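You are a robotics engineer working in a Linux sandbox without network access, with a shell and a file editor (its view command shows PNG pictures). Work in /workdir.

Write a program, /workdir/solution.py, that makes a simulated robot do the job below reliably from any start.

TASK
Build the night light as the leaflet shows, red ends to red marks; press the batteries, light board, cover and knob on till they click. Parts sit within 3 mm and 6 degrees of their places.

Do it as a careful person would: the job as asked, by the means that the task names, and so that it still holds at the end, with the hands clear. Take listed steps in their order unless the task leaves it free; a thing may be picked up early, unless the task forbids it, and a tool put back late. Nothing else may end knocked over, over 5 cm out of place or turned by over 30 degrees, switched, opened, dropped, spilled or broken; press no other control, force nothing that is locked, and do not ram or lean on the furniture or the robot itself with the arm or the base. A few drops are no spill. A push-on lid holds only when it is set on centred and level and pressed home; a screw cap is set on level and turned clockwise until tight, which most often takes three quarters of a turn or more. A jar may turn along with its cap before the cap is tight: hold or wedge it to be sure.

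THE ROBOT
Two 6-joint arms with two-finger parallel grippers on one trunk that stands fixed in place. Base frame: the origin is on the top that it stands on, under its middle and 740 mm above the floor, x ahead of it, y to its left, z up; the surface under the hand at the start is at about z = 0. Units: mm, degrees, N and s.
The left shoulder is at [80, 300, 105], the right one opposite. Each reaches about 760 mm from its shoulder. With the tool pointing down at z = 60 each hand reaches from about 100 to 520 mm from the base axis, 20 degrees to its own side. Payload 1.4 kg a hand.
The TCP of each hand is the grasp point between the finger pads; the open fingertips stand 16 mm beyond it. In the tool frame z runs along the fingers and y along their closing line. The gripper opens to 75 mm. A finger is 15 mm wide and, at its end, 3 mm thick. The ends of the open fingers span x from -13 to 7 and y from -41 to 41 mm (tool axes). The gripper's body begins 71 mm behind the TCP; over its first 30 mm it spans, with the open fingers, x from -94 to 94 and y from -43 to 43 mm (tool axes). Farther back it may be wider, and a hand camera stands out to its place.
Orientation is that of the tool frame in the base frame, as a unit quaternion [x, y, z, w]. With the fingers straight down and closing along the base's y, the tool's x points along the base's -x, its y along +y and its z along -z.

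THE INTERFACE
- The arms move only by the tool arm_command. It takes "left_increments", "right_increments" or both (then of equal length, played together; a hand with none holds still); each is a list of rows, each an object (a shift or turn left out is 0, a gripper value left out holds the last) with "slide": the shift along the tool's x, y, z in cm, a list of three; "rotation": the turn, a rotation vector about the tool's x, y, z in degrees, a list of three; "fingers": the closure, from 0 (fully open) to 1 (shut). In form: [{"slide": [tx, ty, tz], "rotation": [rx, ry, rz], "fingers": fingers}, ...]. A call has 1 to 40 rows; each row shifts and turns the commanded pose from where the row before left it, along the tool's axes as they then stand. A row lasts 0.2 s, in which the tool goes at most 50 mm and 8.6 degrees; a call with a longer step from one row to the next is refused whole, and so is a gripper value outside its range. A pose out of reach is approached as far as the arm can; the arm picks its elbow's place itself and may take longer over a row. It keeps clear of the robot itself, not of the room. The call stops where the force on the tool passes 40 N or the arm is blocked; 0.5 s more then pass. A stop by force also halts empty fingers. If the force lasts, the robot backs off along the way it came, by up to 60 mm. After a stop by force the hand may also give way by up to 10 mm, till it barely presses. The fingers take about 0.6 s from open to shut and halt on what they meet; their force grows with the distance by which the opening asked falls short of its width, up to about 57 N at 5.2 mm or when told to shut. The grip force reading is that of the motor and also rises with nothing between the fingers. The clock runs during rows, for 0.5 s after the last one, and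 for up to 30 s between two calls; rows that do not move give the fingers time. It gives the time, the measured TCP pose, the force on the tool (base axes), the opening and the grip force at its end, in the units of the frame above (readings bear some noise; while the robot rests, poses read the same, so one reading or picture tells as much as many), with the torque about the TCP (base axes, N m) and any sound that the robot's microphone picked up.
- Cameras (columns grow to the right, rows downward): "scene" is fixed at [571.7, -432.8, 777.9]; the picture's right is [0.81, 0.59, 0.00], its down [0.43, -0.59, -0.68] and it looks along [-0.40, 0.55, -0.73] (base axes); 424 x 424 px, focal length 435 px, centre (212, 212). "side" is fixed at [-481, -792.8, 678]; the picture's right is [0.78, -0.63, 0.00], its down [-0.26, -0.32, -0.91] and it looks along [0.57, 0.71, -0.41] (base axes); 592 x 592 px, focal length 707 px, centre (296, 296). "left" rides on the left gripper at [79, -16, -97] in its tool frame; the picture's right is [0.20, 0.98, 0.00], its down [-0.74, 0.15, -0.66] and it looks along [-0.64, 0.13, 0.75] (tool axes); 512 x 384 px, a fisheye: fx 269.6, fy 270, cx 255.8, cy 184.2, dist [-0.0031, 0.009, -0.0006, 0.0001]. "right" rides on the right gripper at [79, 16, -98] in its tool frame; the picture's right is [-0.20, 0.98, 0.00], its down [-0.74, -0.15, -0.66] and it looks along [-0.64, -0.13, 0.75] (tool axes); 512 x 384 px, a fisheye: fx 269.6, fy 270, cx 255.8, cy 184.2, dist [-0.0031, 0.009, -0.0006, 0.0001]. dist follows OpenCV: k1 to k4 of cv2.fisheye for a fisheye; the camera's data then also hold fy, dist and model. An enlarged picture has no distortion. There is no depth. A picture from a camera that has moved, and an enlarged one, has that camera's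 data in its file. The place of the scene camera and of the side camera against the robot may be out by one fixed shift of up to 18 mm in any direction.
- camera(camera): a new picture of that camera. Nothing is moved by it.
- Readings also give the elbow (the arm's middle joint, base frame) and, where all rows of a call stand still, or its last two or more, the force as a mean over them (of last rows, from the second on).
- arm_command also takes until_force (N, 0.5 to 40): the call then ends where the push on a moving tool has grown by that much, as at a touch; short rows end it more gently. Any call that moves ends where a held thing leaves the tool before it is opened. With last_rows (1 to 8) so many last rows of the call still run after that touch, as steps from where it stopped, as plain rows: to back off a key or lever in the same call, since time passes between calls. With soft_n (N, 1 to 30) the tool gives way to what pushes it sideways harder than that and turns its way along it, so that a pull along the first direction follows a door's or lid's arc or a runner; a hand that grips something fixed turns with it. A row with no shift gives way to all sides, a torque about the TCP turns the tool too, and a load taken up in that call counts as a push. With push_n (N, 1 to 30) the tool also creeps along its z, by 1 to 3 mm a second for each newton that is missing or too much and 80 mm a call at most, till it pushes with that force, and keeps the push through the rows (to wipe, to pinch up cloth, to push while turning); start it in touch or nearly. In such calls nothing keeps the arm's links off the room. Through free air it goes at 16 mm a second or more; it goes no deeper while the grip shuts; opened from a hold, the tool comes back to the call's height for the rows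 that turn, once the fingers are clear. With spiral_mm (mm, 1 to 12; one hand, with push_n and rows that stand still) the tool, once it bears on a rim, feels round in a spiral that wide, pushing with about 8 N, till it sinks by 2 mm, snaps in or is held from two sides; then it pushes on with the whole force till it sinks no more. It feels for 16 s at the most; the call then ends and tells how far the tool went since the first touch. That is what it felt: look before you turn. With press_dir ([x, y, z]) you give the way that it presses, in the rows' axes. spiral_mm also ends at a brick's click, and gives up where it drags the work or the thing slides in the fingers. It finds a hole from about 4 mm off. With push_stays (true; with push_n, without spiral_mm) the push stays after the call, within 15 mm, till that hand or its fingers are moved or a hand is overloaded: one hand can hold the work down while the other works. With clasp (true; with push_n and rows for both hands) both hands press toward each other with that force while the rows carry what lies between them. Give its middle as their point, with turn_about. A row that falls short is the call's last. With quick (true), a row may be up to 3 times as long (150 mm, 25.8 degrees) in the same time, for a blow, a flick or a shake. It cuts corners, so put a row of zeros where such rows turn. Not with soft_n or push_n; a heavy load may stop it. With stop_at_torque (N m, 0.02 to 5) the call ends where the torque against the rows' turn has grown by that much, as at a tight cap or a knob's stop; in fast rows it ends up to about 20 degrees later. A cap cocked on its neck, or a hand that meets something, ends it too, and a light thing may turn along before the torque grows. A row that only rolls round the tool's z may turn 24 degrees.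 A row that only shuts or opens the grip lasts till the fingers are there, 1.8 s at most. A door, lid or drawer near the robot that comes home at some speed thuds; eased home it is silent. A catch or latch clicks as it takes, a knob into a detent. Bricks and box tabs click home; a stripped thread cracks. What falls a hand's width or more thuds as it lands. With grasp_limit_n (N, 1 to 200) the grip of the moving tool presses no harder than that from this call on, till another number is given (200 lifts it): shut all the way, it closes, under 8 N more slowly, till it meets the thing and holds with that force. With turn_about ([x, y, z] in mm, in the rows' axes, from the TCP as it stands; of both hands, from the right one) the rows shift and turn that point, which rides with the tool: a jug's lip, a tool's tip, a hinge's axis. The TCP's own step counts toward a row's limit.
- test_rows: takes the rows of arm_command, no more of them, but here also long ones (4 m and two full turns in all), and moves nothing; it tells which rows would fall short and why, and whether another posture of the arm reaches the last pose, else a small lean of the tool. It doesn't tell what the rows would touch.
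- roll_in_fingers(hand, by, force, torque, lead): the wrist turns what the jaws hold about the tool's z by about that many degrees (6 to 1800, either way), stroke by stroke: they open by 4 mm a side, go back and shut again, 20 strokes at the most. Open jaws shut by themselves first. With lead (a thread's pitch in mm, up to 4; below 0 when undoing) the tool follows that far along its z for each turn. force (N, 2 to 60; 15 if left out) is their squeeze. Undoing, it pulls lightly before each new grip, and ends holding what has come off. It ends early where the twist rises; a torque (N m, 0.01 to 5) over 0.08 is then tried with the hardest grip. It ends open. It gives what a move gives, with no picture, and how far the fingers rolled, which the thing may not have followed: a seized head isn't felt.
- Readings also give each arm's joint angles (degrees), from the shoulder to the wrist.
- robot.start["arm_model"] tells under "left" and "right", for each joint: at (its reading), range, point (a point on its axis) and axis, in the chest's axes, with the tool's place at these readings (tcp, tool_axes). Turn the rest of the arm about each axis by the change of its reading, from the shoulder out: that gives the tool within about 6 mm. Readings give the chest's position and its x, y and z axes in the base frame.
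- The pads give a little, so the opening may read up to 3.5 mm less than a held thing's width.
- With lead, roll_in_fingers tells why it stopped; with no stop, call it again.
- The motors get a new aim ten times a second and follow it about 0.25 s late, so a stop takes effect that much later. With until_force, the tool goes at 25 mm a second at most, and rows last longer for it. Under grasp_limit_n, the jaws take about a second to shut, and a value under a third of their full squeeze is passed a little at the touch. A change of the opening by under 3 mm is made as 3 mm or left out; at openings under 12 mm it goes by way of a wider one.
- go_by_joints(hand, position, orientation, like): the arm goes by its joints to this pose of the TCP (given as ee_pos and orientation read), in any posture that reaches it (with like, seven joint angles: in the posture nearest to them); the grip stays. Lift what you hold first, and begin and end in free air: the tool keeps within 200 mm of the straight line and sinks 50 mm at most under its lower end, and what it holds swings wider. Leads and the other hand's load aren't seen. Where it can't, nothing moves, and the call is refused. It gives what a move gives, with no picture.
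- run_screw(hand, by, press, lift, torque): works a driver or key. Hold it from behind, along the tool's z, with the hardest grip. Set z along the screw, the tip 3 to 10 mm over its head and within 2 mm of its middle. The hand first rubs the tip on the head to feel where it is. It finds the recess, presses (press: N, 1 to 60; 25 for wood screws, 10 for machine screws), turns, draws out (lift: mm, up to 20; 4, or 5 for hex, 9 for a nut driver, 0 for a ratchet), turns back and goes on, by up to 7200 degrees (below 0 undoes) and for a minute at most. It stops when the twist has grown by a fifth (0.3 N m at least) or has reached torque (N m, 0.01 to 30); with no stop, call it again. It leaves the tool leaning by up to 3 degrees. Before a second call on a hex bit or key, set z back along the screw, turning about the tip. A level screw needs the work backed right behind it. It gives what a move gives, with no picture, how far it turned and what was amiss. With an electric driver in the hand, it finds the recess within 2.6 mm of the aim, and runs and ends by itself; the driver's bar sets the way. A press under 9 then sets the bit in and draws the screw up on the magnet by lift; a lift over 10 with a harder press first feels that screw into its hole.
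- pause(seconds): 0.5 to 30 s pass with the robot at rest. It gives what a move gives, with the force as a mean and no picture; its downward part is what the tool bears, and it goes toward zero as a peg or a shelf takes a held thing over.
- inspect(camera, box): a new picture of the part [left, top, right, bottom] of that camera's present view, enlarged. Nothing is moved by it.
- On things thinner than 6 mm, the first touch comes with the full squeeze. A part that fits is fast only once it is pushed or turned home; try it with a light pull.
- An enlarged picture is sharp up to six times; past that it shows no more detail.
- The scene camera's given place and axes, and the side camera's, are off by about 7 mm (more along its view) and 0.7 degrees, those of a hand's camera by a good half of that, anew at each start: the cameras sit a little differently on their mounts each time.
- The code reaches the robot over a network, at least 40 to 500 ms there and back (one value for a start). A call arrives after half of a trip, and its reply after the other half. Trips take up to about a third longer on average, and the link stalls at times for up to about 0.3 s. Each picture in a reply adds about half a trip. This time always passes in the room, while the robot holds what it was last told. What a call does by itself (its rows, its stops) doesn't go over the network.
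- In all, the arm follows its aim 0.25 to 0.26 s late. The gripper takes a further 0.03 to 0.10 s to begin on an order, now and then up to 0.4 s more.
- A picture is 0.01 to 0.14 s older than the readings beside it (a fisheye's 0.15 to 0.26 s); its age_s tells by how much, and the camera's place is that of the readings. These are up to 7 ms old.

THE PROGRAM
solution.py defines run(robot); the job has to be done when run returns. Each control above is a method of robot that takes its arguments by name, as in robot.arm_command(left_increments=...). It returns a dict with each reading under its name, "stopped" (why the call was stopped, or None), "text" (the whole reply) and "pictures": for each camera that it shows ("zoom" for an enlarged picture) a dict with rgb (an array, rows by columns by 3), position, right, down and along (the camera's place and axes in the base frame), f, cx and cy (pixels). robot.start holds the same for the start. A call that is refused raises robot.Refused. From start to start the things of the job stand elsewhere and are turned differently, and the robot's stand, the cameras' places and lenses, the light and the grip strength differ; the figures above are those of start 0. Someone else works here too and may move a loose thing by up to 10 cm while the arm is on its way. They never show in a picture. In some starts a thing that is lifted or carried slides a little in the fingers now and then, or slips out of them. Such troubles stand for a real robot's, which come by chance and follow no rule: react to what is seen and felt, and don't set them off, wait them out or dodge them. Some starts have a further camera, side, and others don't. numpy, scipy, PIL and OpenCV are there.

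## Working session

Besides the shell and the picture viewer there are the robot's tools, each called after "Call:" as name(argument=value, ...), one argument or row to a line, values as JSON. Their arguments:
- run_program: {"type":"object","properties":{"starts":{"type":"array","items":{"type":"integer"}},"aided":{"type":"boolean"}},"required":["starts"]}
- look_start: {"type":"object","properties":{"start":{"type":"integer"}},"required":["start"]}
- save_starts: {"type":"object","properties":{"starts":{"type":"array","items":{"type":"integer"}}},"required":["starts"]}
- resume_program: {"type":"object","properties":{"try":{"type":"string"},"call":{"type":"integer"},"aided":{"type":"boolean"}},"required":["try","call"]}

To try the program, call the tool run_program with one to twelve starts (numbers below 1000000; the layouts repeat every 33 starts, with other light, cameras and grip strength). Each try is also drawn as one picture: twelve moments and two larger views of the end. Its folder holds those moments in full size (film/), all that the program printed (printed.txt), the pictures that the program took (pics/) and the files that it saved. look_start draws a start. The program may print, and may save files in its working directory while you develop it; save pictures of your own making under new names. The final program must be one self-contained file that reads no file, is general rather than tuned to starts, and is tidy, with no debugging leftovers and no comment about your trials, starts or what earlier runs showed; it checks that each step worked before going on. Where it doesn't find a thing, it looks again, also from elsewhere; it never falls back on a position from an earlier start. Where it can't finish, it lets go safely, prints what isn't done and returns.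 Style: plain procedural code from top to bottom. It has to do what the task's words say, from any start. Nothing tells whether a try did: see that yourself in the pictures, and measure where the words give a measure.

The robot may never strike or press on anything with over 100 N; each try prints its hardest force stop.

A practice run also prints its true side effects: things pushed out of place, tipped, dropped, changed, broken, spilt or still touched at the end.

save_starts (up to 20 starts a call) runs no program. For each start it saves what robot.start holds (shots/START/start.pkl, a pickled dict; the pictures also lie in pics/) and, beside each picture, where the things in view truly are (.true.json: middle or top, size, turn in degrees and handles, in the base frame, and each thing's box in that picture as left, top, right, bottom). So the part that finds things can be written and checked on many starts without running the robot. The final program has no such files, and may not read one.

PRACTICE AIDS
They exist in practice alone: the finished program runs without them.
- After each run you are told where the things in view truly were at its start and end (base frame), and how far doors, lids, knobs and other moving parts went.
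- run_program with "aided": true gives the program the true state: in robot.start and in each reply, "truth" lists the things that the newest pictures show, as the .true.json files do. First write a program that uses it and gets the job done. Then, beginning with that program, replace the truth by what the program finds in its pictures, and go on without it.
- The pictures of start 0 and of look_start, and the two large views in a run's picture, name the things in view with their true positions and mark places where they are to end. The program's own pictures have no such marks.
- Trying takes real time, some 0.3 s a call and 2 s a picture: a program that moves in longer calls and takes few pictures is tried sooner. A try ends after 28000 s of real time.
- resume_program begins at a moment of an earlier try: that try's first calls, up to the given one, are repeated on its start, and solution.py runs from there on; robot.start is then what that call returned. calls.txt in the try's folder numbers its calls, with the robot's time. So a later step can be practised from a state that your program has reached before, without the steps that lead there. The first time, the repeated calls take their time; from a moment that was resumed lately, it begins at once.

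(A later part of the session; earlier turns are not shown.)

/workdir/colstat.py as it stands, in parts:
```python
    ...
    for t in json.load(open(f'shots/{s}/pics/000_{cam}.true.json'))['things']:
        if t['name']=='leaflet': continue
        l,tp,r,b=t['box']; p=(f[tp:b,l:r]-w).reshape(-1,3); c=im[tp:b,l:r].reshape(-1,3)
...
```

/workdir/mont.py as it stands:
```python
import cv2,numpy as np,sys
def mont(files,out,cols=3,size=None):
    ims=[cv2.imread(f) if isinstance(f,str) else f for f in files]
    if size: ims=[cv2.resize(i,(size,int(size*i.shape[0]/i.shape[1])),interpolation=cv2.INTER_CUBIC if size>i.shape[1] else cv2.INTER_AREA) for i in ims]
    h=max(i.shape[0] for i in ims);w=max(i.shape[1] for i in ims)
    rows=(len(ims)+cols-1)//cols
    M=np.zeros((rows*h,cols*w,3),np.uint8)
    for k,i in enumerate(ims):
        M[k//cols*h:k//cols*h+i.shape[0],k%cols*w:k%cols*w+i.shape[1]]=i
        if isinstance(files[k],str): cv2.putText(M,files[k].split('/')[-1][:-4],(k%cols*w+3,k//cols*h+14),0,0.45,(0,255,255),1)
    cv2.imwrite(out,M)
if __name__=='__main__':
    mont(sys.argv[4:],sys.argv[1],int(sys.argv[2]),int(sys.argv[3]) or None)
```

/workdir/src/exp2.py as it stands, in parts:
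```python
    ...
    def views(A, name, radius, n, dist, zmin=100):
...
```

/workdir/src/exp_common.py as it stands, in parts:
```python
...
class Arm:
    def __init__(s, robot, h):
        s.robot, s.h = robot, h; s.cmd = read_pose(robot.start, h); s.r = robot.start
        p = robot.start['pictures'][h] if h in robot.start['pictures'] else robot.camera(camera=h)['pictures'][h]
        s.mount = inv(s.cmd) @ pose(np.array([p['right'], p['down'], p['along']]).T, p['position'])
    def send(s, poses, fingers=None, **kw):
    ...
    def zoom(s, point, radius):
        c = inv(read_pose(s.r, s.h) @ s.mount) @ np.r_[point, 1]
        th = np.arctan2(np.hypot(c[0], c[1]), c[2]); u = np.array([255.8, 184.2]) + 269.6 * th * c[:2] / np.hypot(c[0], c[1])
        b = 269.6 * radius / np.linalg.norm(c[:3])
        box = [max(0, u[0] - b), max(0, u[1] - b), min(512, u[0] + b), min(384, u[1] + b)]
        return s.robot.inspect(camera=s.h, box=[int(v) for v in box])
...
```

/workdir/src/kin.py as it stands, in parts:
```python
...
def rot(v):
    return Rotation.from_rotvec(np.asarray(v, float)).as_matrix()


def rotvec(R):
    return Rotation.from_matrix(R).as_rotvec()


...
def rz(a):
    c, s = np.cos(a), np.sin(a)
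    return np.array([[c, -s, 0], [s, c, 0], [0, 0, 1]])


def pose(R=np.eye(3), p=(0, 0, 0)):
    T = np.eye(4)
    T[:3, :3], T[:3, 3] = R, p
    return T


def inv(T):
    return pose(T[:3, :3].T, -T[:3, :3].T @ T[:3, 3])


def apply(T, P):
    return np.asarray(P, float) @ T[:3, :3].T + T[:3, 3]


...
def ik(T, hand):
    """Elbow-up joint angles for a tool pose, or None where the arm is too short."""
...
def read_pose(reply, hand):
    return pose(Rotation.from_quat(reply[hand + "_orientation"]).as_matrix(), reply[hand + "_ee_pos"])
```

View /workdir/v/a.png

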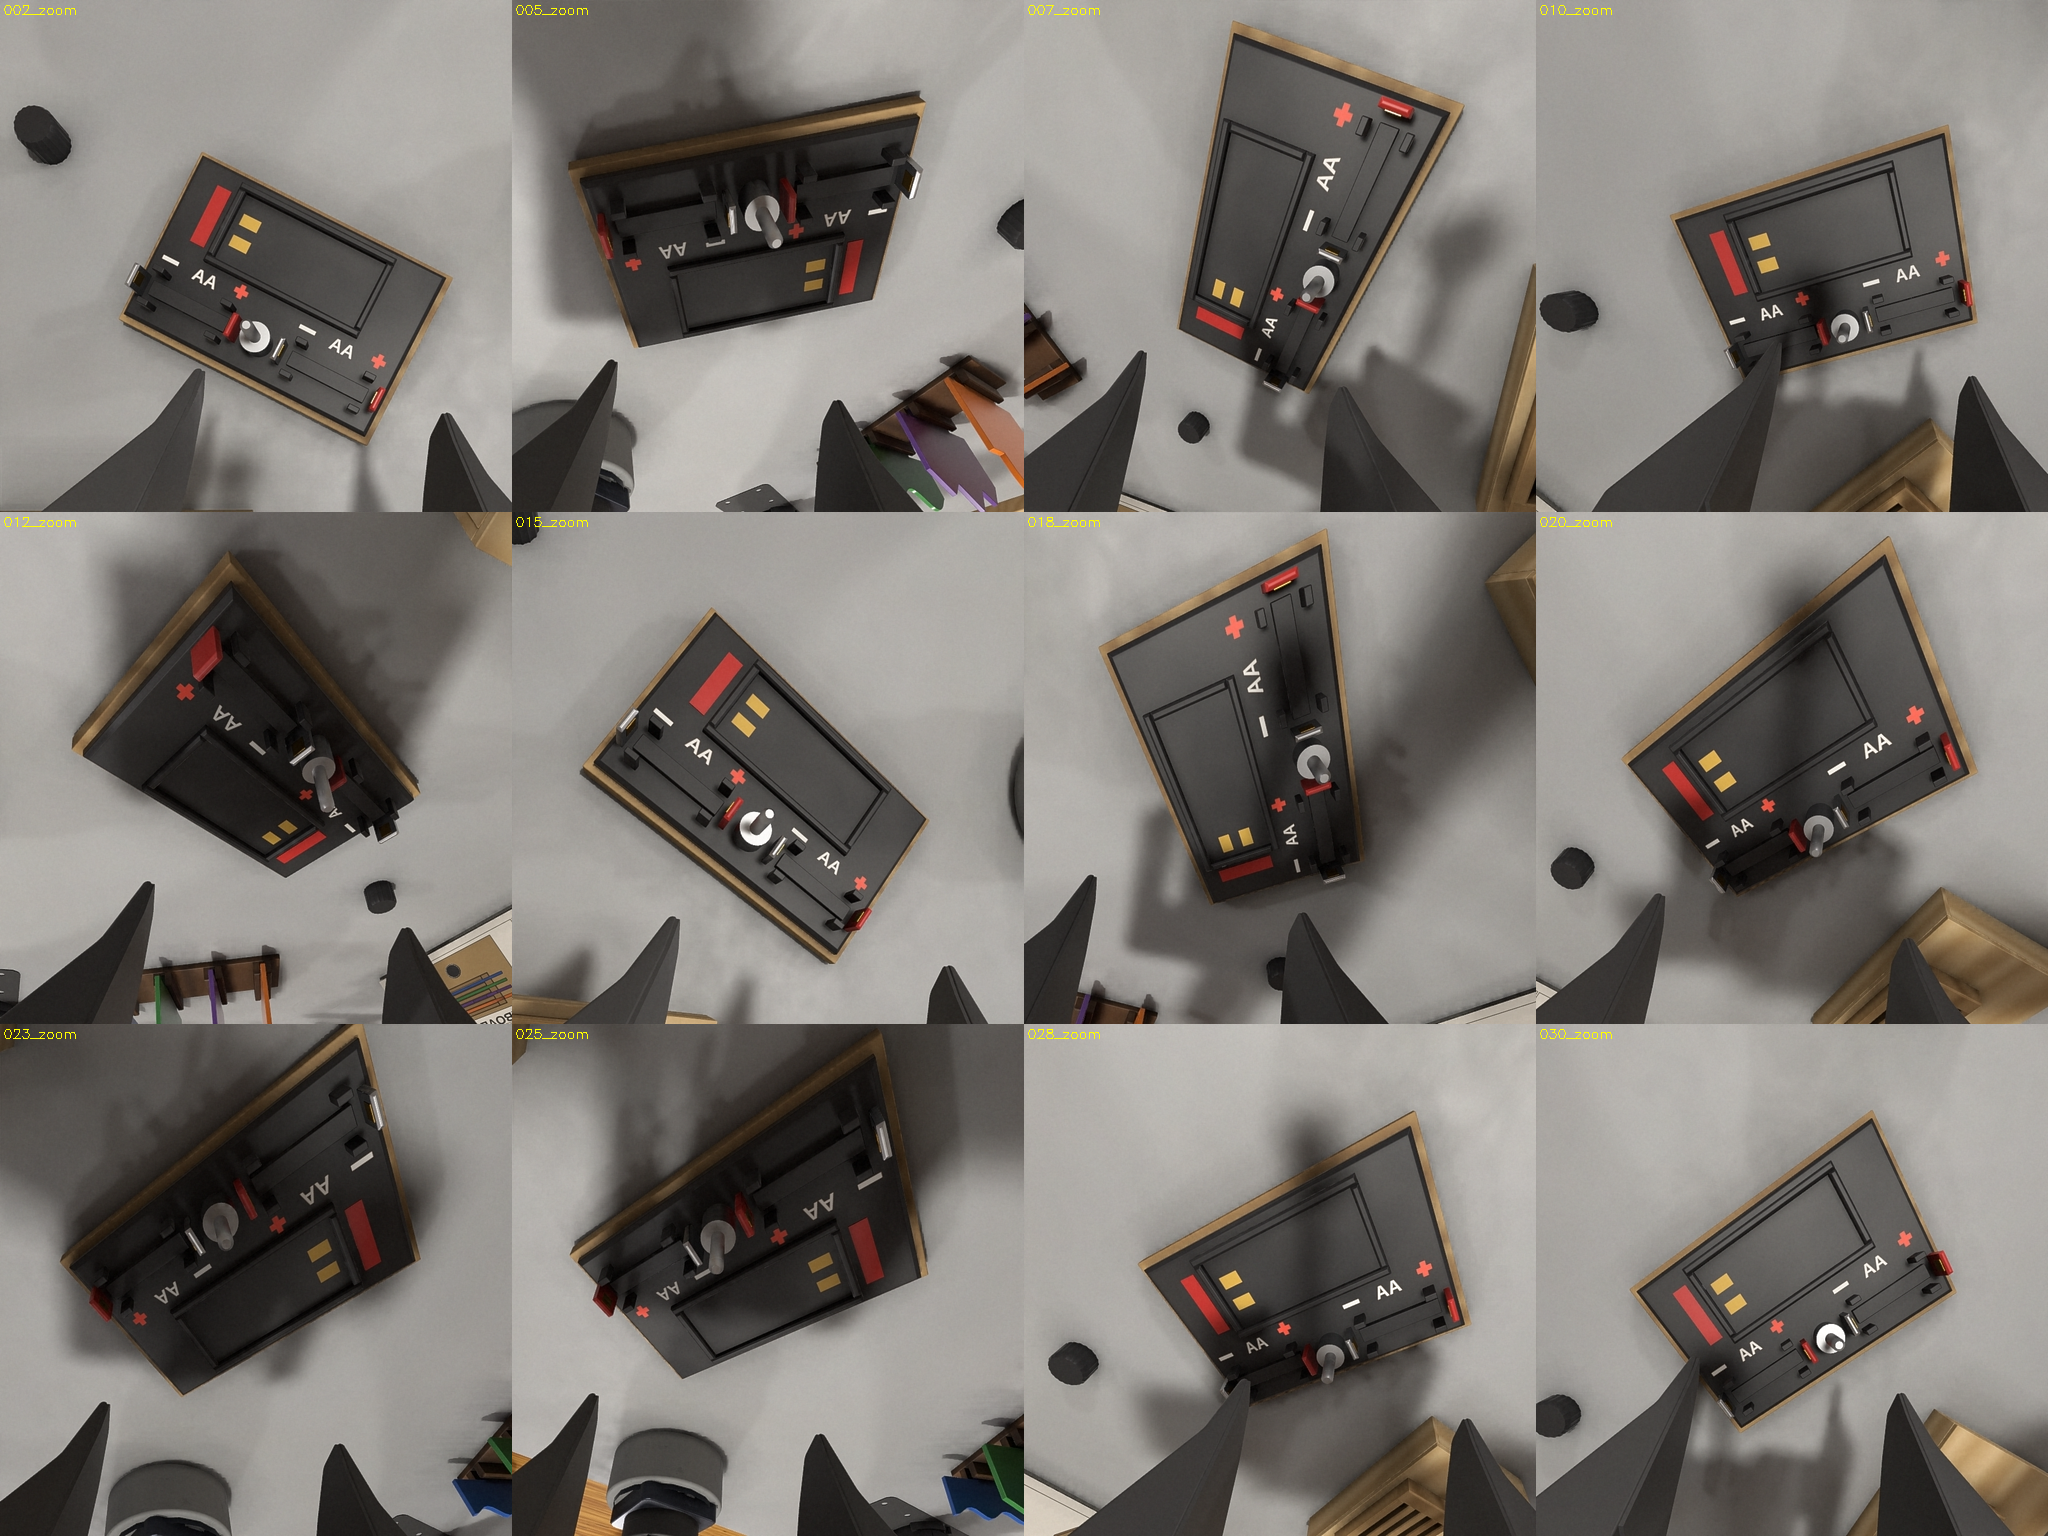

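View /workdir/v/b.png

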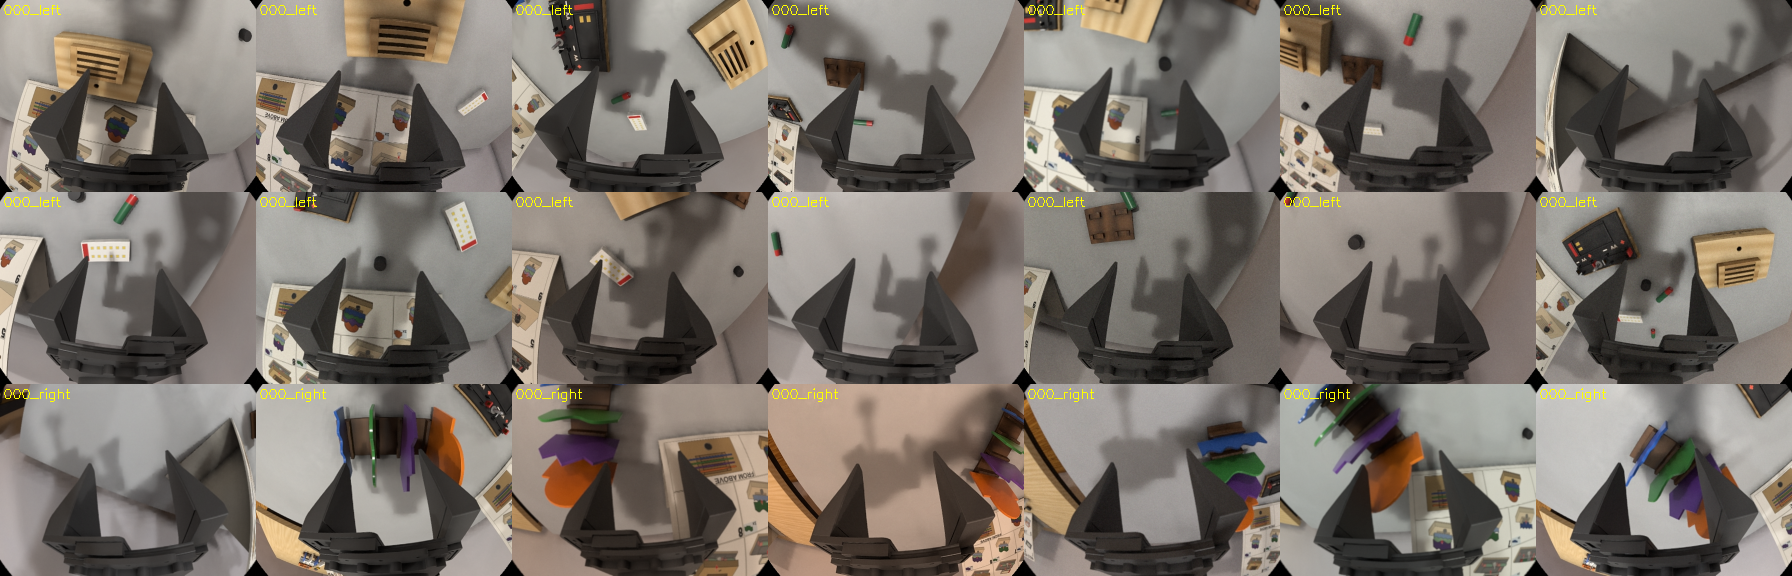

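```bash
cd /workdir; sed -i "s/if t\['name'\]=='leaflet': continue/if t['name']=='leaflet' or 'box' not in t: continue/" colstat.py; python3 colstat.py
```

```text
[-0.02 -0.12  4.71] [0.15 0.01 5.25] [0.03 0.02 0.1 ]
```

View /workdir/v/a.png

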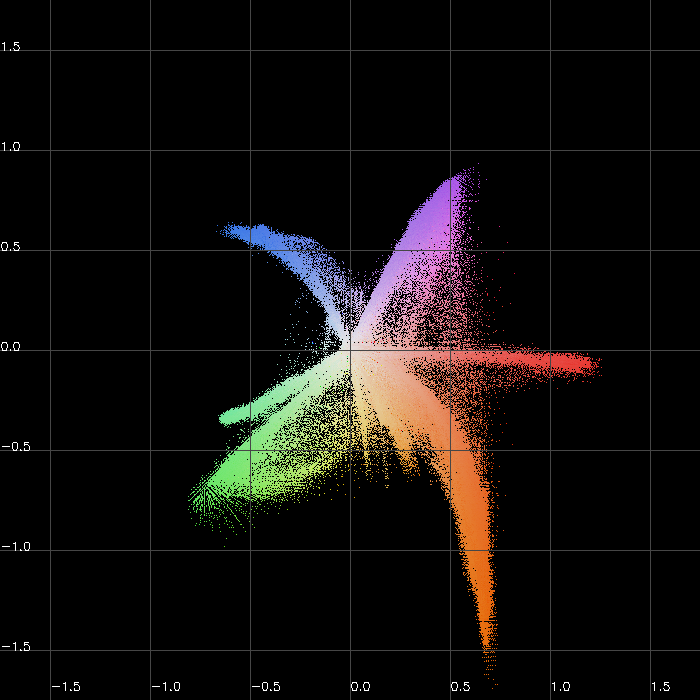

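```bash
cd /workdir; cat > src/vision.py <<'E'
# ---------------------------------------------------------------- pictures

# name: log(R/G), log(B/G) and log brightness against the grey table, and the spread of the hue in degrees
COLOURS = {
    "table": (0, 0, 0, 0), "dark": (0, 0, -1.2, 0), "white": (0, 0, 0.3, 0), "metal": (0, 0, -0.1, 0),
    "shade": (0, 0, -1.0, 0), "red": (0.9, -0.05, -0.7, 16), "orange": (0.6, -1.0, -0.5, 13),
    "wood": (0.16, -0.40, -0.1, 16), "yellow": (0.17, -0.8, -0.1, 14), "brown": (0.33, -0.30, -0.9, 14),
    "green": (-0.6, -0.6, -0.7, 14), "cell": (-0.5, -0.28, -0.8, 16), "blue": (-0.45, 0.52, -0.5, 20),
    "purple": (0.38, 0.62, -0.7, 22), "paper": (0, 0, 0.2, 0)}
NAMES = list(COLOURS)
TONES = np.array(list(COLOURS.values()), float)


def log_colour(rgb):
    v = np.log(np.asarray(rgb, np.float32) + 6.0)
    return np.stack([v[..., 0] - v[..., 1], v[..., 2] - v[..., 1], v.mean(-1)], -1)


def table_tone(rgb):
    """Tone of the grey table: the commonest near-neutral colour among the brighter pixels."""
    f = log_colour(cv2.GaussianBlur(rgb, (0, 0), 1.5)[::3, ::3]).reshape(-1, 3)
    f = f[(np.hypot(f[:, 0] - 0.05, f[:, 1] + 0.05) < 0.27) & (f[:, 2] > 4.3)]
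    if len(f) < 100:
        return np.array([0.03, -0.03, 5.0], np.float32)
    tone = np.median(f, 0)
    for _ in range(3):
        near = f[np.hypot(f[:, 0] - tone[0], f[:, 1] - tone[1]) < 0.06]
        tone = np.median(near, 0) if len(near) else tone
    return tone


def prepare(picture, cast=None):
    """A picture with its colours put relative to the table's."""
    pic = dict(picture)
    rgb = np.ascontiguousarray(picture["rgb"])
    tone = table_tone(rgb)
    if cast is not None and np.hypot(*(tone[:2] - cast[:2])) > 0.06:
        tone[:2] = cast[:2]
    smooth = cv2.GaussianBlur(rgb.astype(np.float32), (0, 0), 0.7)
    pic["tone"] = tone
    pic["feature"] = log_colour(smooth) - tone
    pic["balanced"] = smooth * np.exp(-np.array([tone[0], 0, tone[1]], np.float32) - tone[2])
    pic["size"] = np.array(rgb.shape[1::-1])
    pic["camera"] = pose(np.array([picture["right"], picture["down"], picture["along"]]).T, picture["position"])
    return pic


def project(pic, P):
    """Pixel of points given in the camera's frame."""
    P = np.asarray(P, float)
    if pic.get("model") == "fisheye":
        r = np.hypot(P[..., 0], P[..., 1]) + 1e-9
        a = np.arctan2(r, P[..., 2])
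        k = a * np.polyval(np.r_[pic["dist"][::-1], 1.0], a * a) / r
    else:
        k = 1.0 / np.maximum(P[..., 2], 1e-3)
    return np.stack([pic["cx"] + pic["f"] * k * P[..., 0], pic["cy"] + pic.get("fy", pic["f"]) * k * P[..., 1]], -1) - 0.5


def rays(pic, uv):
    """Unit directions of pixels in the camera's frame."""
    m = (np.asarray(uv, float) + 0.5 - [pic["cx"], pic["cy"]]) / [pic["f"], pic.get("fy", pic["f"])]
    if pic.get("model") == "fisheye":
        r = np.hypot(m[..., 0], m[..., 1]) + 1e-9
        a = r
        for _ in range(3):
            a = r / np.polyval(np.r_[pic["dist"][::-1], 1.0], a * a)
        return np.concatenate([m * (np.sin(a) / r)[..., None], np.cos(a)[..., None]], -1)
    d = np.concatenate([m, np.ones(m.shape[:-1] + (1,))], -1)
    return d / np.linalg.norm(d, axis=-1, keepdims=True)


def inside(pic, uv, border=0.0):
    return np.all((uv >= border) & (uv <= pic["size"] - 1 - border), -1)


def sample(image, uv):
    uv = uv.astype(np.float32)
    return cv2.remap(image, uv[..., 0], uv[..., 1], cv2.INTER_LINEAR, borderMode=cv2.BORDER_REPLICATE)


def ramp(x, low, high):
    return np.clip((x - low) / (high - low), 0.0, 1.0)


def likeness(feature, colour):
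    """From 0 to 1: how much these pixels look like the colour with this number."""
    a, b, light = feature[..., 0], feature[..., 1], feature[..., 2]
    ra, rb, _, spread = TONES[colour]
    strength, name = np.hypot(a, b), NAMES[colour]
    if spread:
        full = np.hypot(ra, rb)
        off = np.degrees(np.arctan2(a * rb - b * ra, a * ra + b * rb))
        like = ramp(strength / full, 0.2, 0.6) * np.exp(-0.5 * (off / spread) ** 2)
        return like * ramp(strength, 1.05, 0.8) if name in ("wood", "brown") else like
    grey = ramp(strength, 0.3, 0.15)
    if name == "dark":
        return grey * ramp(light, -0.3, -0.9)
    if name == "shade":
        return ramp(light, -0.3, -0.9)
    if name in ("white", "paper"):
        return grey * ramp(light, -0.5, 0.15)
    return grey * ramp(light, -1.1, -0.6)


# ---------------------------------------------------------------- models made of convex solids

def box(x, y, z):
    return np.array([(i, j, k) for i in x for j in y for k in z], float)


def drum(x, y, z, radius, sides=24):
    """An upright cylinder."""
    a = np.arange(sides) * 2 * np.pi / sides
    return np.array([(x + radius * np.cos(t), y + radius * np.sin(t), k) for k in z for t in a])


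def model_of(solids):
    """Planes and edges of a list of (corner points, colour name)."""
    planes, first, ends, normals, owner, count = [], [], [], [], [], 0
    for n, (points, _) in enumerate(solids):
        hull = ConvexHull(points)
        eq = hull.equations
        face = (np.abs(eq[:, None] - eq[None]).max(-1) < 1e-6).argmax(1)
        first.append(sum(map(len, planes)))
        planes.append(eq[np.unique(face)])
        for i, beside in enumerate(hull.neighbors):
            for k, j in enumerate(beside):
                if i < j and face[i] != face[j]:
                    ends.append(count + np.delete(hull.simplices[i], k))
                    normals.append((eq[i, :3], eq[j, :3]))
                    owner.append(n)
        count += len(points)
    return {"points": np.vstack([p for p, _ in solids]), "planes": np.vstack(planes).astype(np.float32),
            "first": np.array(first), "ends": np.array(ends), "normals": np.array(normals), "owner": np.array(owner),
            "colour": np.array([NAMES.index(c) for _, c in solids])}


def cast_rays(model, T, directions):
    """Distance to the model at pose T (camera frame) along each ray, and the solid that is met (-1: none)."""
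    back = inv(T)
    planes = model["planes"]
    toward = (directions @ back[:3, :3].T).astype(np.float32) @ planes[:, :3].T
    toward[toward == 0] = 1e-9
    t = -(planes[:, :3] @ back[:3, 3].astype(np.float32) + planes[:, 3]) / toward
    enter = np.maximum.reduceat(np.where(toward < 0, t, -np.inf), model["first"], axis=1)
    leave = np.minimum.reduceat(np.where(toward > 0, t, np.inf), model["first"], axis=1)
    enter[(enter > leave) | (enter < 0)] = np.inf
    distance = enter.min(1)
    return distance, np.where(np.isfinite(distance), enter.argmin(1), -1)


def colours_along(scene, directions):
    """Distance, model number and colour that each ray meets first in a list of (model, pose)."""
    distance = np.full(len(directions), np.inf)
    which, colour = np.full(len(directions), -1), np.zeros(len(directions), int)
    for n, (model, T) in enumerate(scene):
        d, solid = cast_rays(model, T, directions)
        nearer = d < distance
        distance[nearer], which[nearer], colour[nearer] = d[nearer], n, model["colour"][solid[nearer]]
    return distance, which, colour


def outline_samples(pic, model, T, others, spacing=7.0):
    """Points on the visible edges where the model's colour changes, with both colours and the edge's normal."""
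    eye = inv(T)[:3, 3]
    A, B = model["points"][model["ends"]].transpose(1, 0, 2)
    facing = np.einsum("ijk,ik->ij", model["normals"], eye - A) > 0
    ahead = (apply(T, A)[:, 2] > 20) & (apply(T, B)[:, 2] > 20)
    edge = np.flatnonzero((facing[:, 0] != facing[:, 1]) & ahead)
    length = np.linalg.norm(project(pic, apply(T, A[edge])) - project(pic, apply(T, B[edge])), axis=1)
    count = np.where(length > 2.5, np.clip(np.round(length / spacing), 1, 120), 0).astype(int)
    edge = np.repeat(edge, count)
    t = (np.arange(len(edge)) - np.repeat(np.cumsum(count) - count, count) + 0.5) / np.repeat(count, count)
    P = A[edge] + t[:, None] * (B - A)[edge]
    uv = project(pic, apply(T, P))
    keep = inside(pic, uv, 4)
    edge, t, P, uv = edge[keep], t[keep], P[keep], uv[keep]
    along = project(pic, apply(T, P + 1e-3 * (B - A)[edge])) - uv
    normal = along[:, ::-1] * [1, -1] / (np.linalg.norm(along, axis=1, keepdims=True) + 1e-12)
    outward = model["normals"][edge].sum(1)
    normal *= np.sign(np.sum((project(pic, apply(T, P + 0.01 * outward)) - uv) * normal, 1))[:, None]
    probes = rays(pic, uv[None] + np.array([-2.2, -0.3, 0.3, 2.2])[:, None, None] * normal).reshape(-1, 3)
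    distance, which, colour = (v.reshape(4, -1) for v in colours_along([(model, T)] + list(others), probes))
    own, depth = model["colour"][model["owner"][edge]], np.linalg.norm(apply(T, P), axis=1)
    keep = (which[1] == 0) & (colour[0] == own) & (colour[1] == own) & (colour[2] != own) & (colour[2] == colour[3])
    keep &= (distance[1] > depth - 4.0) & (distance[2] > depth - 1.5) & (distance[3] > depth - 4.0)
    for side in (-7.0, 7.0):
        if others:
            keep &= colours_along(others, rays(pic, uv + side * normal))[0] > depth - 2.0
    return {"edge": edge[keep], "t": t[keep], "P": P[keep], "normal": normal[keep], "own": own[keep],
            "beyond": colour[2][keep]}


def find_edges(pic, samples, uv, reach):
    """Offset along each sample's normal to the best edge between its two colours, and how sure that is."""
    steps = np.arange(-reach - 3, reach + 4.0)
    line = uv[:, None] + steps[None, :, None] * samples["normal"][:, None]
    across = samples["normal"][:, None, ::-1] * [1.2, -1.2]
    rgb, feature = (sum(sample(pic[k], line + s * across) for s in (-1, 0, 1)) / 3 for k in ("balanced", "feature"))
    signal, score = np.zeros(line.shape[:2]), np.zeros((len(uv), len(steps) - 4))
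    for own, beyond in set(zip(samples["own"], samples["beyond"])):
        m = (samples["own"] == own) & (samples["beyond"] == beyond)
        tinted = [(c, sign) for c, sign in ((own, 1), (beyond, -1)) if TONES[c, 3]]
        brighter = np.sign(TONES[own, 2] - TONES[beyond, 2])
        if not tinted or "shade" in (NAMES[own], NAMES[beyond]):
            signal[m] = brighter * rgb[m].mean(-1)
            light = brighter * feature[m][..., 2]
            score[m] = ramp(light[:, :-4] - light[:, 4:], 0.05, 0.4)
            if NAMES[own] == "dark":
                score[m] *= ramp(np.hypot(feature[m][:, :-4, 0], feature[m][:, :-4, 1]), 0.45, 0.25)
            continue
        for c, sign in tinted:
            hue = np.exp([TONES[c, 0], 0, TONES[c, 1]])
            hue -= hue.mean()
            signal[m] += sign * rgb[m] @ (hue / np.linalg.norm(hue))
            like = sign * likeness(feature[m], c)
            score[m] += ramp(like[:, :-4] - like[:, 4:], 0.05, 0.5) / len(tinted)
    slope = signal[:, 1:-3] - signal[:, 3:-1]
    left, mid, right = slope[:, :-2], slope[:, 1:-1], slope[:, 2:]
    peak = (mid >= left) & (mid > right) & (mid > 0.01)
    offset = steps[3:-3] + np.where(peak, 0.5 * (left - right) / np.minimum(left - 2 * mid + right, -1e-9), 0)
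    sure = peak * score[:, 1:-1] * np.sqrt(np.maximum(mid, 0) / (mid.max(1, keepdims=True).clip(1e-6)))
    sure *= inside(pic, line[:, 3:-3], 2)
    best = (sure * np.exp(-0.5 * (offset / (0.7 * reach)) ** 2)).argmax(1)
    rows = np.arange(len(uv))
    return offset[rows, best], sure[rows, best]


def nudged(T, step):
    """Pose T shifted by step[:3] and turned by step[3:], both in its own axes."""
    return T @ pose(rot(step[3:]), step[:3])


def gap(A, B):
    """The step that nudges A to B."""
    D = inv(A) @ B
    return np.r_[D[:3, 3], rotvec(D[:3, :3])]


def edge_slopes(pic, T, P, normal):
    """Pixels of the points, and how they move along their normals with each part of a nudge."""
    C = apply(T, P)
    uv = project(pic, C)
    g = np.stack([np.sum((project(pic, C + 0.01 * axis) - uv) * normal, 1) / 0.01 for axis in T[:3, :3].T], 1)
    return uv, np.hstack([g, np.cross(P, g)])


def fit_pose(pic, model, T, doubt, others=(), prior=None, reaches=(12, 12, 8, 5, 4, 3)):
    """Refine the model's pose T in the camera's frame by its edges. doubt is the covariance of the prior pose.

    Gives the pose, its covariance, the share of its edge points that were found, and their number."""
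    prior = T if prior is None else prior
    known = np.linalg.inv(doubt)
    total, found = known, np.zeros(0, bool)
    for n, reach in enumerate(reaches):
        if n % 2 == 0:
            samples = outline_samples(pic, model, T, others)
        if len(samples["P"]) < 8:
            return {"pose": prior, "doubt": doubt, "share": 0.0, "count": 0}
        uv, J = edge_slopes(pic, T, samples["P"], samples["normal"])
        offset, sure = find_edges(pic, samples, uv, reach)
        step, pull = np.zeros(6), gap(T, prior)
        for scale in (reach, 0.6 * reach, max(0.4 * reach, 1.5), max(0.4 * reach, 1.5)):
            miss = offset - J @ step
            weight = sure * np.maximum(1 - (miss / (1.5 * scale)) ** 2, 0) ** 2
            weight *= min(1.0, 80.0 / (weight.sum() + 1e-9))
            total = known + J.T @ (weight[:, None] * J)
            step = np.linalg.solve(total, known @ pull + J.T @ (weight * offset))
        T = nudged(T, step)
        found = (sure > 0.2) & (np.abs(offset - J @ step) < 1.5)
    return {"pose": T, "doubt": np.linalg.inv(total), "share": float(found.mean()), "count": int(found.sum())}


def colour_map(pic, colour, blur):
    key = ("map", colour, blur)
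    if key not in pic:
        pic[key] = cv2.GaussianBlur(likeness(pic["feature"], colour).astype(np.float32), (0, 0), blur)
    return pic[key]


def match_colours(pic, model, T, others, reach, hidden=None):
    """Slide the model's coloured patches over the picture by up to reach pixels: best score and moved pose."""
    uv = project(pic, apply(T, model["points"]))
    low, high = uv.min(0), uv.max(0)
    low, high = np.maximum(low - 0.15 * max(high - low), -reach), np.minimum(high + 0.15 * max(high - low), pic["size"] + reach)
    if (high - low).min() < 4:
        return 0.0, T
    cell = max(1.0, np.sqrt(np.prod(high - low) / 1500))
    grid = np.stack(np.meshgrid(np.arange(low[0], high[0], cell), np.arange(low[1], high[1], cell)), -1)
    _, solid = cast_rays(model, T, rays(pic, grid).reshape(-1, 3))
    label = np.where(solid >= 0, model["colour"][solid], -1).reshape(grid.shape[:2])
    n = int(np.ceil(reach / cell))
    wide = np.stack(np.meshgrid(*(low[k] + cell * np.arange(-n, label.shape[1 - k] + n) for k in (0, 1))), -1)
    seen = inside(pic, wide)
    if others:
        depth = np.linalg.norm(T[:3, 3])
        seen &= (colours_along(others, rays(pic, wide).reshape(-1, 3))[0] > depth).reshape(seen.shape)
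    seen = seen.astype(np.float32)
    score, shares = np.zeros((2 * n + 1, 2 * n + 1)), 0.0
    for colour in np.unique(label[label >= 0]):
        patch = (label == colour).astype(np.float32)
        ring = cv2.dilate(patch, np.ones((7, 7))) - patch
        like = sample(colour_map(pic, colour, round(0.5 * cell + 0.5)), wide) * seen
        means = [cv2.matchTemplate(like, m, cv2.TM_CCORR) / (cv2.matchTemplate(seen, m, cv2.TM_CCORR) + 0.25 * m.sum() + 1)
                 for m in (patch, ring)]
        share = min(patch.sum(), 25.0) * (1.0 if TONES[colour, 3] or NAMES[colour] == "dark" else 0.3)
        score += 1.25 * share * (means[0] - means[1])
        shares += share
    if not shares:
        return 0.0, T
    v, u = np.unravel_index(score.argmax(), score.shape)
    middle = (low + high) / 2
    a, b = rays(pic, middle), rays(pic, middle + cell * np.array([u - n, v - n]))
    return float(score.max() / shares), pose(rot(np.cross(a, b))) @ T
E
cat > src/head.py <<'E'
import cv2
import numpy as np
from scipy.spatial import ConvexHull
from scipy.spatial.transform import Rotation
E
sed -i '1,2d' src/kin.py
cat > dev.py <<'E'
import json, glob, pickle, os, sys
for _f in ('head', 'kin', 'vision', 'models'):
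    if os.path.exists(f'/workdir/src/{_f}.py'): exec(compile(open(f'/workdir/src/{_f}.py').read(), f'/workdir/src/{_f}.py', 'exec'))
from mont import mont
np.set_printoptions(precision=2, suppress=True, linewidth=200)
def load(f, cast=None):
    p = json.load(open(f[:-4] + '.json')); p = {k: np.array(v) if isinstance(v, list) else v for k, v in p.items()}
    p['rgb'] = cv2.imread(f)[..., ::-1]; p = prepare(p, cast); p['file'] = f
    return p
def draw(pic, model, T, others=(), scale=2, img=None, reach=3):
    im = cv2.resize(np.ascontiguousarray(pic['rgb'][..., ::-1]), None, fx=scale, fy=scale, interpolation=cv2.INTER_CUBIC) if img is None else img
    s = outline_samples(pic, model, T, others, 5)
    if len(s['P']):
        uv = project(pic, apply(T, s['P'])); off, sure = find_edges(pic, s, uv, reach)
        for p, o, c in zip(uv, off, sure):
            cv2.circle(im, tuple(np.round(((p + .5) * scale - .5) * 16).astype(int)), 16, (0, 255, 0) if c > .2 and abs(o) < 1.5 else (255, 0, 255), -1, cv2.LINE_AA, 4)
    return im
def rectify(pic, T, xs, ys, z, res, grid=10, plane='xy'):
    X, Y = np.meshgrid(np.arange(xs[0], xs[1], 1 / res), np.arange(ys[1], ys[0], -1 / res))
    P = np.stack([X, Y, 0 * X + z] if plane == 'xy' else [X, 0 * X + z, Y], -1)
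    im = sample(np.ascontiguousarray(pic['rgb'][..., ::-1]), project(pic, apply(T, P)))
    if grid:
        g = im.copy()
        for x in range(int(np.ceil(xs[0] / grid)) * grid, int(xs[1]), grid):
            u = int(round((x - xs[0]) * res)); cv2.line(g, (u, 0), (u, 9999), (255, 255, 0)); cv2.putText(im, str(x), (u + 2, 12), 0, .4, (255, 255, 0)); cv2.putText(g, str(x), (u + 2, 12), 0, .4, (255, 255, 0))
        for y in range(int(np.ceil(ys[0] / grid)) * grid, int(ys[1]), grid):
            v = int(round((ys[1] - y) * res)); cv2.line(g, (0, v), (9999, v), (255, 255, 0)); cv2.putText(im, str(y), (0, v - 2), 0, .4, (255, 255, 0)); cv2.putText(g, str(y), (0, v - 2), 0, .4, (255, 255, 0))
        im = cv2.addWeighted(im, .7, g, .3, 0)
    return im
def sig(mm, deg): return np.diag(np.r_[np.broadcast_to(mm, 3), np.radians(np.broadcast_to(deg, 3))] ** 2.0)
def bundle(build, params, free, views, iters=4, reach=4, verbose=True):
    """views: list of [pic, T, others]; adjusts params and poses in place"""
    for it in range(iters):
        m = model_of(build(params)); dP = []
        for k in free:
            q = dict(params); q[k] += 0.01; dP.append((np.vstack([p for p, _ in build(q)]) - m['points']) / 0.01)
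        H = np.eye(len(free)) * 0.05; g = np.zeros(len(free)); res = []
        for v in views:
            pic, T = v[0], v[1]; oth = v[2] if len(v) > 2 else ()
            dbt = v[3] if len(v) > 3 else sig(50, 20)
            v[1] = T = fit_pose(pic, m, T, dbt, oth, reaches=(reach, 3))['pose']
            s = outline_samples(pic, m, T, oth, 4); uv, J = edge_slopes(pic, T, s['P'], s['normal'])
            off, sure = find_edges(pic, s, uv, reach); w = sure * np.maximum(1 - (off / (reach + .5)) ** 2, 0) ** 2
            a, b = m['ends'][s['edge']].T; t = s['t'][:, None]
            K = np.stack([np.sum((d[a] * (1 - t) + d[b] * t) * J[:, :3], 1) for d in dP], 1)
            A = np.linalg.inv(J.T @ (w[:, None] * J) + np.linalg.inv(dbt)); B = J.T @ (w[:, None] * K)
            H += K.T @ (w[:, None] * K) - B.T @ A @ B; g += K.T @ (w * off) - B.T @ A @ (J.T @ (w * off))
            res.append(np.sqrt(np.sum(w * off ** 2) / (w.sum() + 1e-9)))
        d = np.linalg.solve(H, g)
        for k, x in zip(free, d): params[k] += x
    if verbose:
        print('rms', np.array(res)); print(', '.join(f'{k}={params[k]:.2f}({s:.2f})' for k, s in zip(free, np.sqrt(np.diag(np.linalg.inv(H))))))
    return params
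E
cat > fit_base0.py <<'E'
from dev import *
import time
fs = sorted(glob.glob('runs/006_start4/pics/*zoom.png'))[:14]
def build(p):
    return [(box((-75,75),(-50,50),(0,p['h1'])),'wood'),(box((-p['px'],p['px']),(-p['py'],p['py']),(p['h1'],p['h2'])),'dark'),
      (box((p['rx0'],p['rx1']),(p['ry0'],p['ry1']),(p['h2'],p['h2']+.1)),'red')]
P=dict(h1=7,h2=12,px=71.5,py=46.5,rx0=-59,rx1=-51,ry0=2,ry1=36)
m=model_of(build(P)); W=pose(rz(np.radians(158)),[196,72,0]); views=[]
for f in fs:
    pic=load(f); T=inv(pic['camera'])@W; t=time.time()
    sc,T1=match_colours(pic,m,T,(),70); t1=time.time()
    r=fit_pose(pic,m,T1,sig(20,5),reaches=(16,16,12,12,8,5,4,3)); views.append([pic,r['pose']])
    print(f[-12:],round(sc,2),round(r['share'],2),r['count'],round(t1-t,3),round(time.time()-t1,3))
bundle(build,P,list(P),views,6,6)
m=model_of(build(P))
mont([draw(v[0],m,v[1],scale=1) for v in views[:6]],'v/a.png',3)
pickle.dump([(v[0]['file'],v[1]) for v in views],open('v/baseviews.pkl','wb'))
cv2.imwrite('v/b.png',np.median([rectify(v[0],v[1],(-80,80),(-55,55),P['h2'],8) for v in [views[i] for i in (3,11,5)]],0).astype(np.uint8))
E
python3 fit_base0.py
```

```text
002_zoom.png 0.43 0.97 224 0.043 0.018
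005_zoom.png 0.53 0.89 187 0.029 0.021
007_zoom.png 0.39 0.91 195 0.031 0.017
010_zoom.png 0.36 0.82 189 0.03 0.019
012_zoom.png 0.42 0.98 225 0.06 0.02
015_zoom.png 0.43 0.79 211 0.031 0.021
018_zoom.png 0.34 0.94 270 0.028 0.019
020_zoom.png 0.41 0.98 209 0.029 0.015
023_zoom.png 0.48 0.86 232 0.032 0.019
025_zoom.png 0.47 0.9 226 0.031 0.02
028_zoom.png 0.41 0.98 171 0.033 0.017
030_zoom.png 0.33 0.85 247 0.032 0.024
033_zoom.png 0.35 0.78 198 0.029 0.02
035_zoom.png 0.39 0.89 274 0.032 0.021
rms [0.4  0.55 0.27 0.28 0.45 0.65 0.22 0.34 0.49 0.5  0.39 0.29 0.6  0.28]
h1=7.30(0.14), h2=10.59(0.13), px=71.58(0.02), py=46.54(0.02), rx0=-57.18(0.05), rx1=-48.93(0.05), ry0=3.35(0.08), ry1=35.73(0.08)
```

View /workdir/v/b.png

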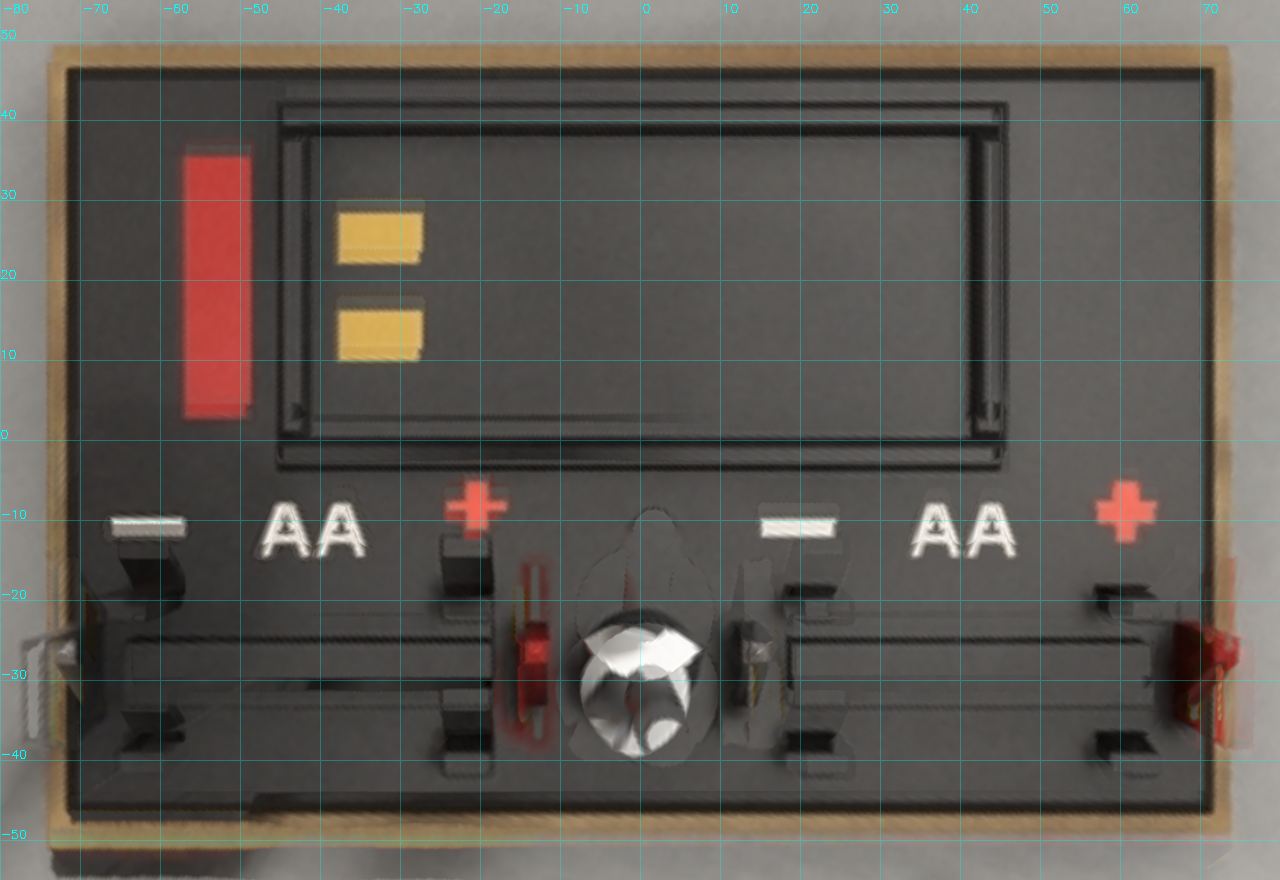

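```bash
cd /workdir; cat > fit_base1.py <<'E'
from dev import *
views=[[load(f),T] for f,T in pickle.load(open('v/baseviews.pkl','rb'))]
def build(p):
    g=type('P',(),p); z=(g.h2,g.h2+g.dz)
    S=[(box((-75,75),(-50,50),(0,g.h1)),'wood'),
       (np.vstack([box((-g.px,g.px),(-g.py,g.py),(g.h1,g.h2-g.ch)),box((-g.px+g.ch,g.px-g.ch),(-g.py+g.ch,g.py-g.ch),(g.h2,))]),'dark'),
       (box((g.rx0,g.rx1),(g.ry0,g.ry1),z),'red')]
    for s in (-1,1):
        S.append((box((g.yx0,g.yx1),(g.yc+s*g.ya,g.yc+s*g.yb),z),'yellow'))
        c=s*g.bx
        S.append((box((c+g.mx0,c+g.mx1),(g.my0,g.my1),z),'white'))
        S.append((box((c+g.plx-g.pa,c+g.plx+g.pa),(g.ply-g.pb,g.ply+g.pb),z),'red'))
        S.append((box((c+g.plx-g.pb,c+g.plx+g.pb),(g.ply-g.pa,g.ply+g.pa),z),'red'))
        S.append((box((c+g.e0,c+g.e1),(g.by-g.ew,g.by+g.ew),(g.h2,g.eh)),'red'))
        S.append((box((c-g.e0,c-g.e1),(g.by-g.ew,g.by+g.ew),(g.h2,g.eh)),'metal'))
        for a in (-1,1):
            for b in (-1,1):
                S.append((box((c+a*18.5,c+a*24.5),(g.by+b*7.6,g.by+b*10),(g.h2,g.poh)),'dark'))
    S.append((drum(g.sx,g.sy,(g.h2,g.sh),g.sr),'metal'))
    S.append((drum(g.sx,g.sy,(g.sh,g.th),g.tr),'metal'))
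    for x,y in (((-45,45),(-3.5,0)),((-45,45),(38.5,42)),((-45,-41.5),(0,38.5)),((41.5,45),(0,38.5))): S.append((box(x,y,(g.h2,g.h2+3)),'dark'))
    return S
P=dict(h1=7.3,h2=11.5,dz=.1,ch=1.5,px=71.5,py=46.5,rx0=-57,rx1=-49,ry0=3,ry1=35,yx0=-38,yx1=-27.5,yc=19,ya=3,yb=9,bx=40.5,mx0=-25.5,mx1=-16.5,my0=-11.8,my1=-9.5,
  plx=20,ply=-8.5,pa=3.8,pb=1.2,e0=26,e1=29,by=-29,ew=7,eh=28,poh=22,sx=0,sy=-29,sh=30,sr=7.5,th=52,tr=3)
free=[k for k in P if k not in ('dz',)]
bundle(build,P,free,views,5,6,False);bundle(build,P,free,views,4,3)
m=model_of(build(P))
mont([draw(v[0],m,v[1],scale=2)[100:900,100:1000] for v in (views[6],views[4])],'v/a.png',2)
W=pose(rz(np.radians(158)),[196,72,0])
L=pickle.load(open('runs/006_start4/log.pkl','rb'))
R=[L[i-1][2] for i,l in enumerate(L) if l[0]=='note' and l[1].get('name')=='lamp base']
st=L[0][2]; p=st['pictures']['left']; mount=inv(read_pose(st,'left'))@pose(np.array([p['right'],p['down'],p['along']]).T,p['position'])
for v,r in zip(views,R):
    C=W@inv(v[1]); Tt=C@inv(mount); Tr=v[0]['camera']@inv(mount); q=ik(Tr,'left')
    print(np.degrees(q).round(),'dq',np.degrees(ik(Tt,'left')-q),'tcp',Tt[:3,3]-Tr[:3,3],'rot(base)',np.degrees(rotvec(Tt[:3,:3]@Tr[:3,:3].T)),'rot(tool)',np.degrees(gap(Tr,Tt)[3:]))
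pickle.dump([(v[0]['file'],v[1]) for v in views],open('v/baseviews2.pkl','wb'))
E
python3 fit_base1.py
```

```text
rms [0.22 0.34 0.23 0.2  0.37 0.38 0.26 0.24 0.31 0.32 0.24 0.22 0.44 0.19]
h1=7.92(0.12), h2=13.87(0.10), ch=3.07(0.08), px=71.62(0.02), py=46.60(0.02), rx0=-56.29(0.04), rx1=-48.10(0.04), ry0=2.93(0.07), ry1=35.21(0.08), yx0=-37.25(0.06), yx1=-26.98(0.06), yc=19.04(0.04), ya=2.89(0.04), yb=9.14(0.04), bx=40.15(0.02), mx0=-25.21(0.10), mx1=-15.97(0.10), my0=-11.68(0.05), my1=-9.49(0.05), plx=19.81(0.04), ply=-8.63(0.04), pa=3.67(0.04), pb=1.35(0.03), e0=25.82(0.03), e1=28.54(0.03), by=-28.07(0.04), ew=5.83(0.03), eh=28.67(0.15), poh=22.43(0.41), sx=-0.08(0.05), sy=-28.10(0.05), sh=28.47(0.24), sr=7.39(0.05), th=52.00(4.47), tr=3.04(0.06)
[ -9. -43. 149.  63.  39. -95.] dq [-0.65 -0.97 -0.33 -0.15  0.33 -1.63] tcp [ 0.44 -2.08  4.67] rot(base) [-0.65 -0.33  0.53] rot(tool) [ 0.68  0.54 -0.23]
[-68. -21. 123.  61.   3.  62.] dq [ 0.42 -1.22  1.33  0.16  0.65 -0.21] tcp [-2.8   5.94 -3.16] rot(base) [-0.    0.74  0.42] rot(tool) [ 0.46 -0.36 -0.62]
[-35.   0. 111.  61.  22. -18.] dq [-0.49 -1.72  1.72 -0.74  0.43 -1.12] tcp [-6.84 -0.17  0.64] rot(base) [-0.65  0.07  0.48] rot(tool) [ 0.64 -0.32 -0.39]
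[-31.  -6. 120.  69.  16. -71.] dq [-1.18 -0.66  0.22 -0.55  0.4  -1.83] tcp [-2.48 -5.4   1.86] rot(base) [-0.53 -0.23  0.59] rot(tool) [ 0.69  0.15 -0.42]
[-71. -25. 122.  60. -11.   8.] dq [-1.48 -1.18  1.45  0.36 -0.16 -1.92] tcp [-8.05  4.13 -4.28] rot(base) [0.07 0.62 0.33] rot(tool) [ 0.44  0.3  -0.46]
[  4. -21. 136.  78.  40. -90.] dq [-0.14 -0.46 -0.42 -0.65  0.76 -0.88] tcp [ 4.1  -1.38  3.66] rot(base) [-0.53 -0.99  0.69] rot(tool) [1.08 0.73 0.21]
[-61.  14.  89.  77.   2.  -5.] dq [-0.54 -1.25  1.93 -0.82  0.46 -1.37] tcp [-6.91  1.89 -1.63] rot(base) [-0.31  0.36  0.83] rot(tool) [ 0.47 -0.08 -0.83]
[-50.  -8. 106.  74.  -3. -72.] dq [-1.87 -0.09  0.21  0.03  0.04 -2.28] tcp [-7.18 -5.23 -0.4 ] rot(base) [-0.19  0.28  0.38] rot(tool) [ 0.04  0.29 -0.42]
[-68. -12. 112.  74.   5.  89.] dq [ 0.82 -0.76  1.04 -0.03  0.54  0.07] tcp [-0.1   5.06 -2.35] rot(base) [0.02 0.58 0.69] rot(tool) [ 0.18 -0.44 -0.76]
[-56.  -3. 105.  82.  15. 101.] dq [ 0.67 -0.66  1.15 -0.48  0.31  0.05] tcp [-0.02  3.5  -2.33] rot(base) [-0.18  0.26  0.64] rot(tool) [-0.23 -0.31 -0.6 ]
[-50.  -8. 112.  74.  -1. -81.] dq [-1.51  0.05  0.1  -0.12  0.46 -2.08] tcp [-5.6  -5.41 -0.24] rot(base) [-0.34  0.4   0.56] rot(tool) [ 0.07  0.5  -0.58]
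[-32.  15. 100.  79.  18. -53.] dq [-0.81 -0.64  0.4  -0.8   0.57 -1.59] tcp [-2.15 -5.51  1.25] rot(base) [-0.47 -0.34  0.79] rot(tool) [ 0.83 -0.12 -0.52]
[-59.   8.  88.  83.   7.  40.] dq [ 0.07 -1.26  1.92 -0.6   0.5  -0.85] tcp [-4.47  4.36 -2.18] rot(base) [-0.12  0.54  0.9 ] rot(tool) [ 0.42 -0.27 -0.93]
[-37.  -8. 109.  80.   8. -77.] dq [-1.48 -0.35  0.11 -0.29  0.3  -2.12] tcp [-3.94 -5.64  1.06] rot(base) [-0.35 -0.01  0.63] rot(tool) [ 0.36  0.21 -0.58]
```

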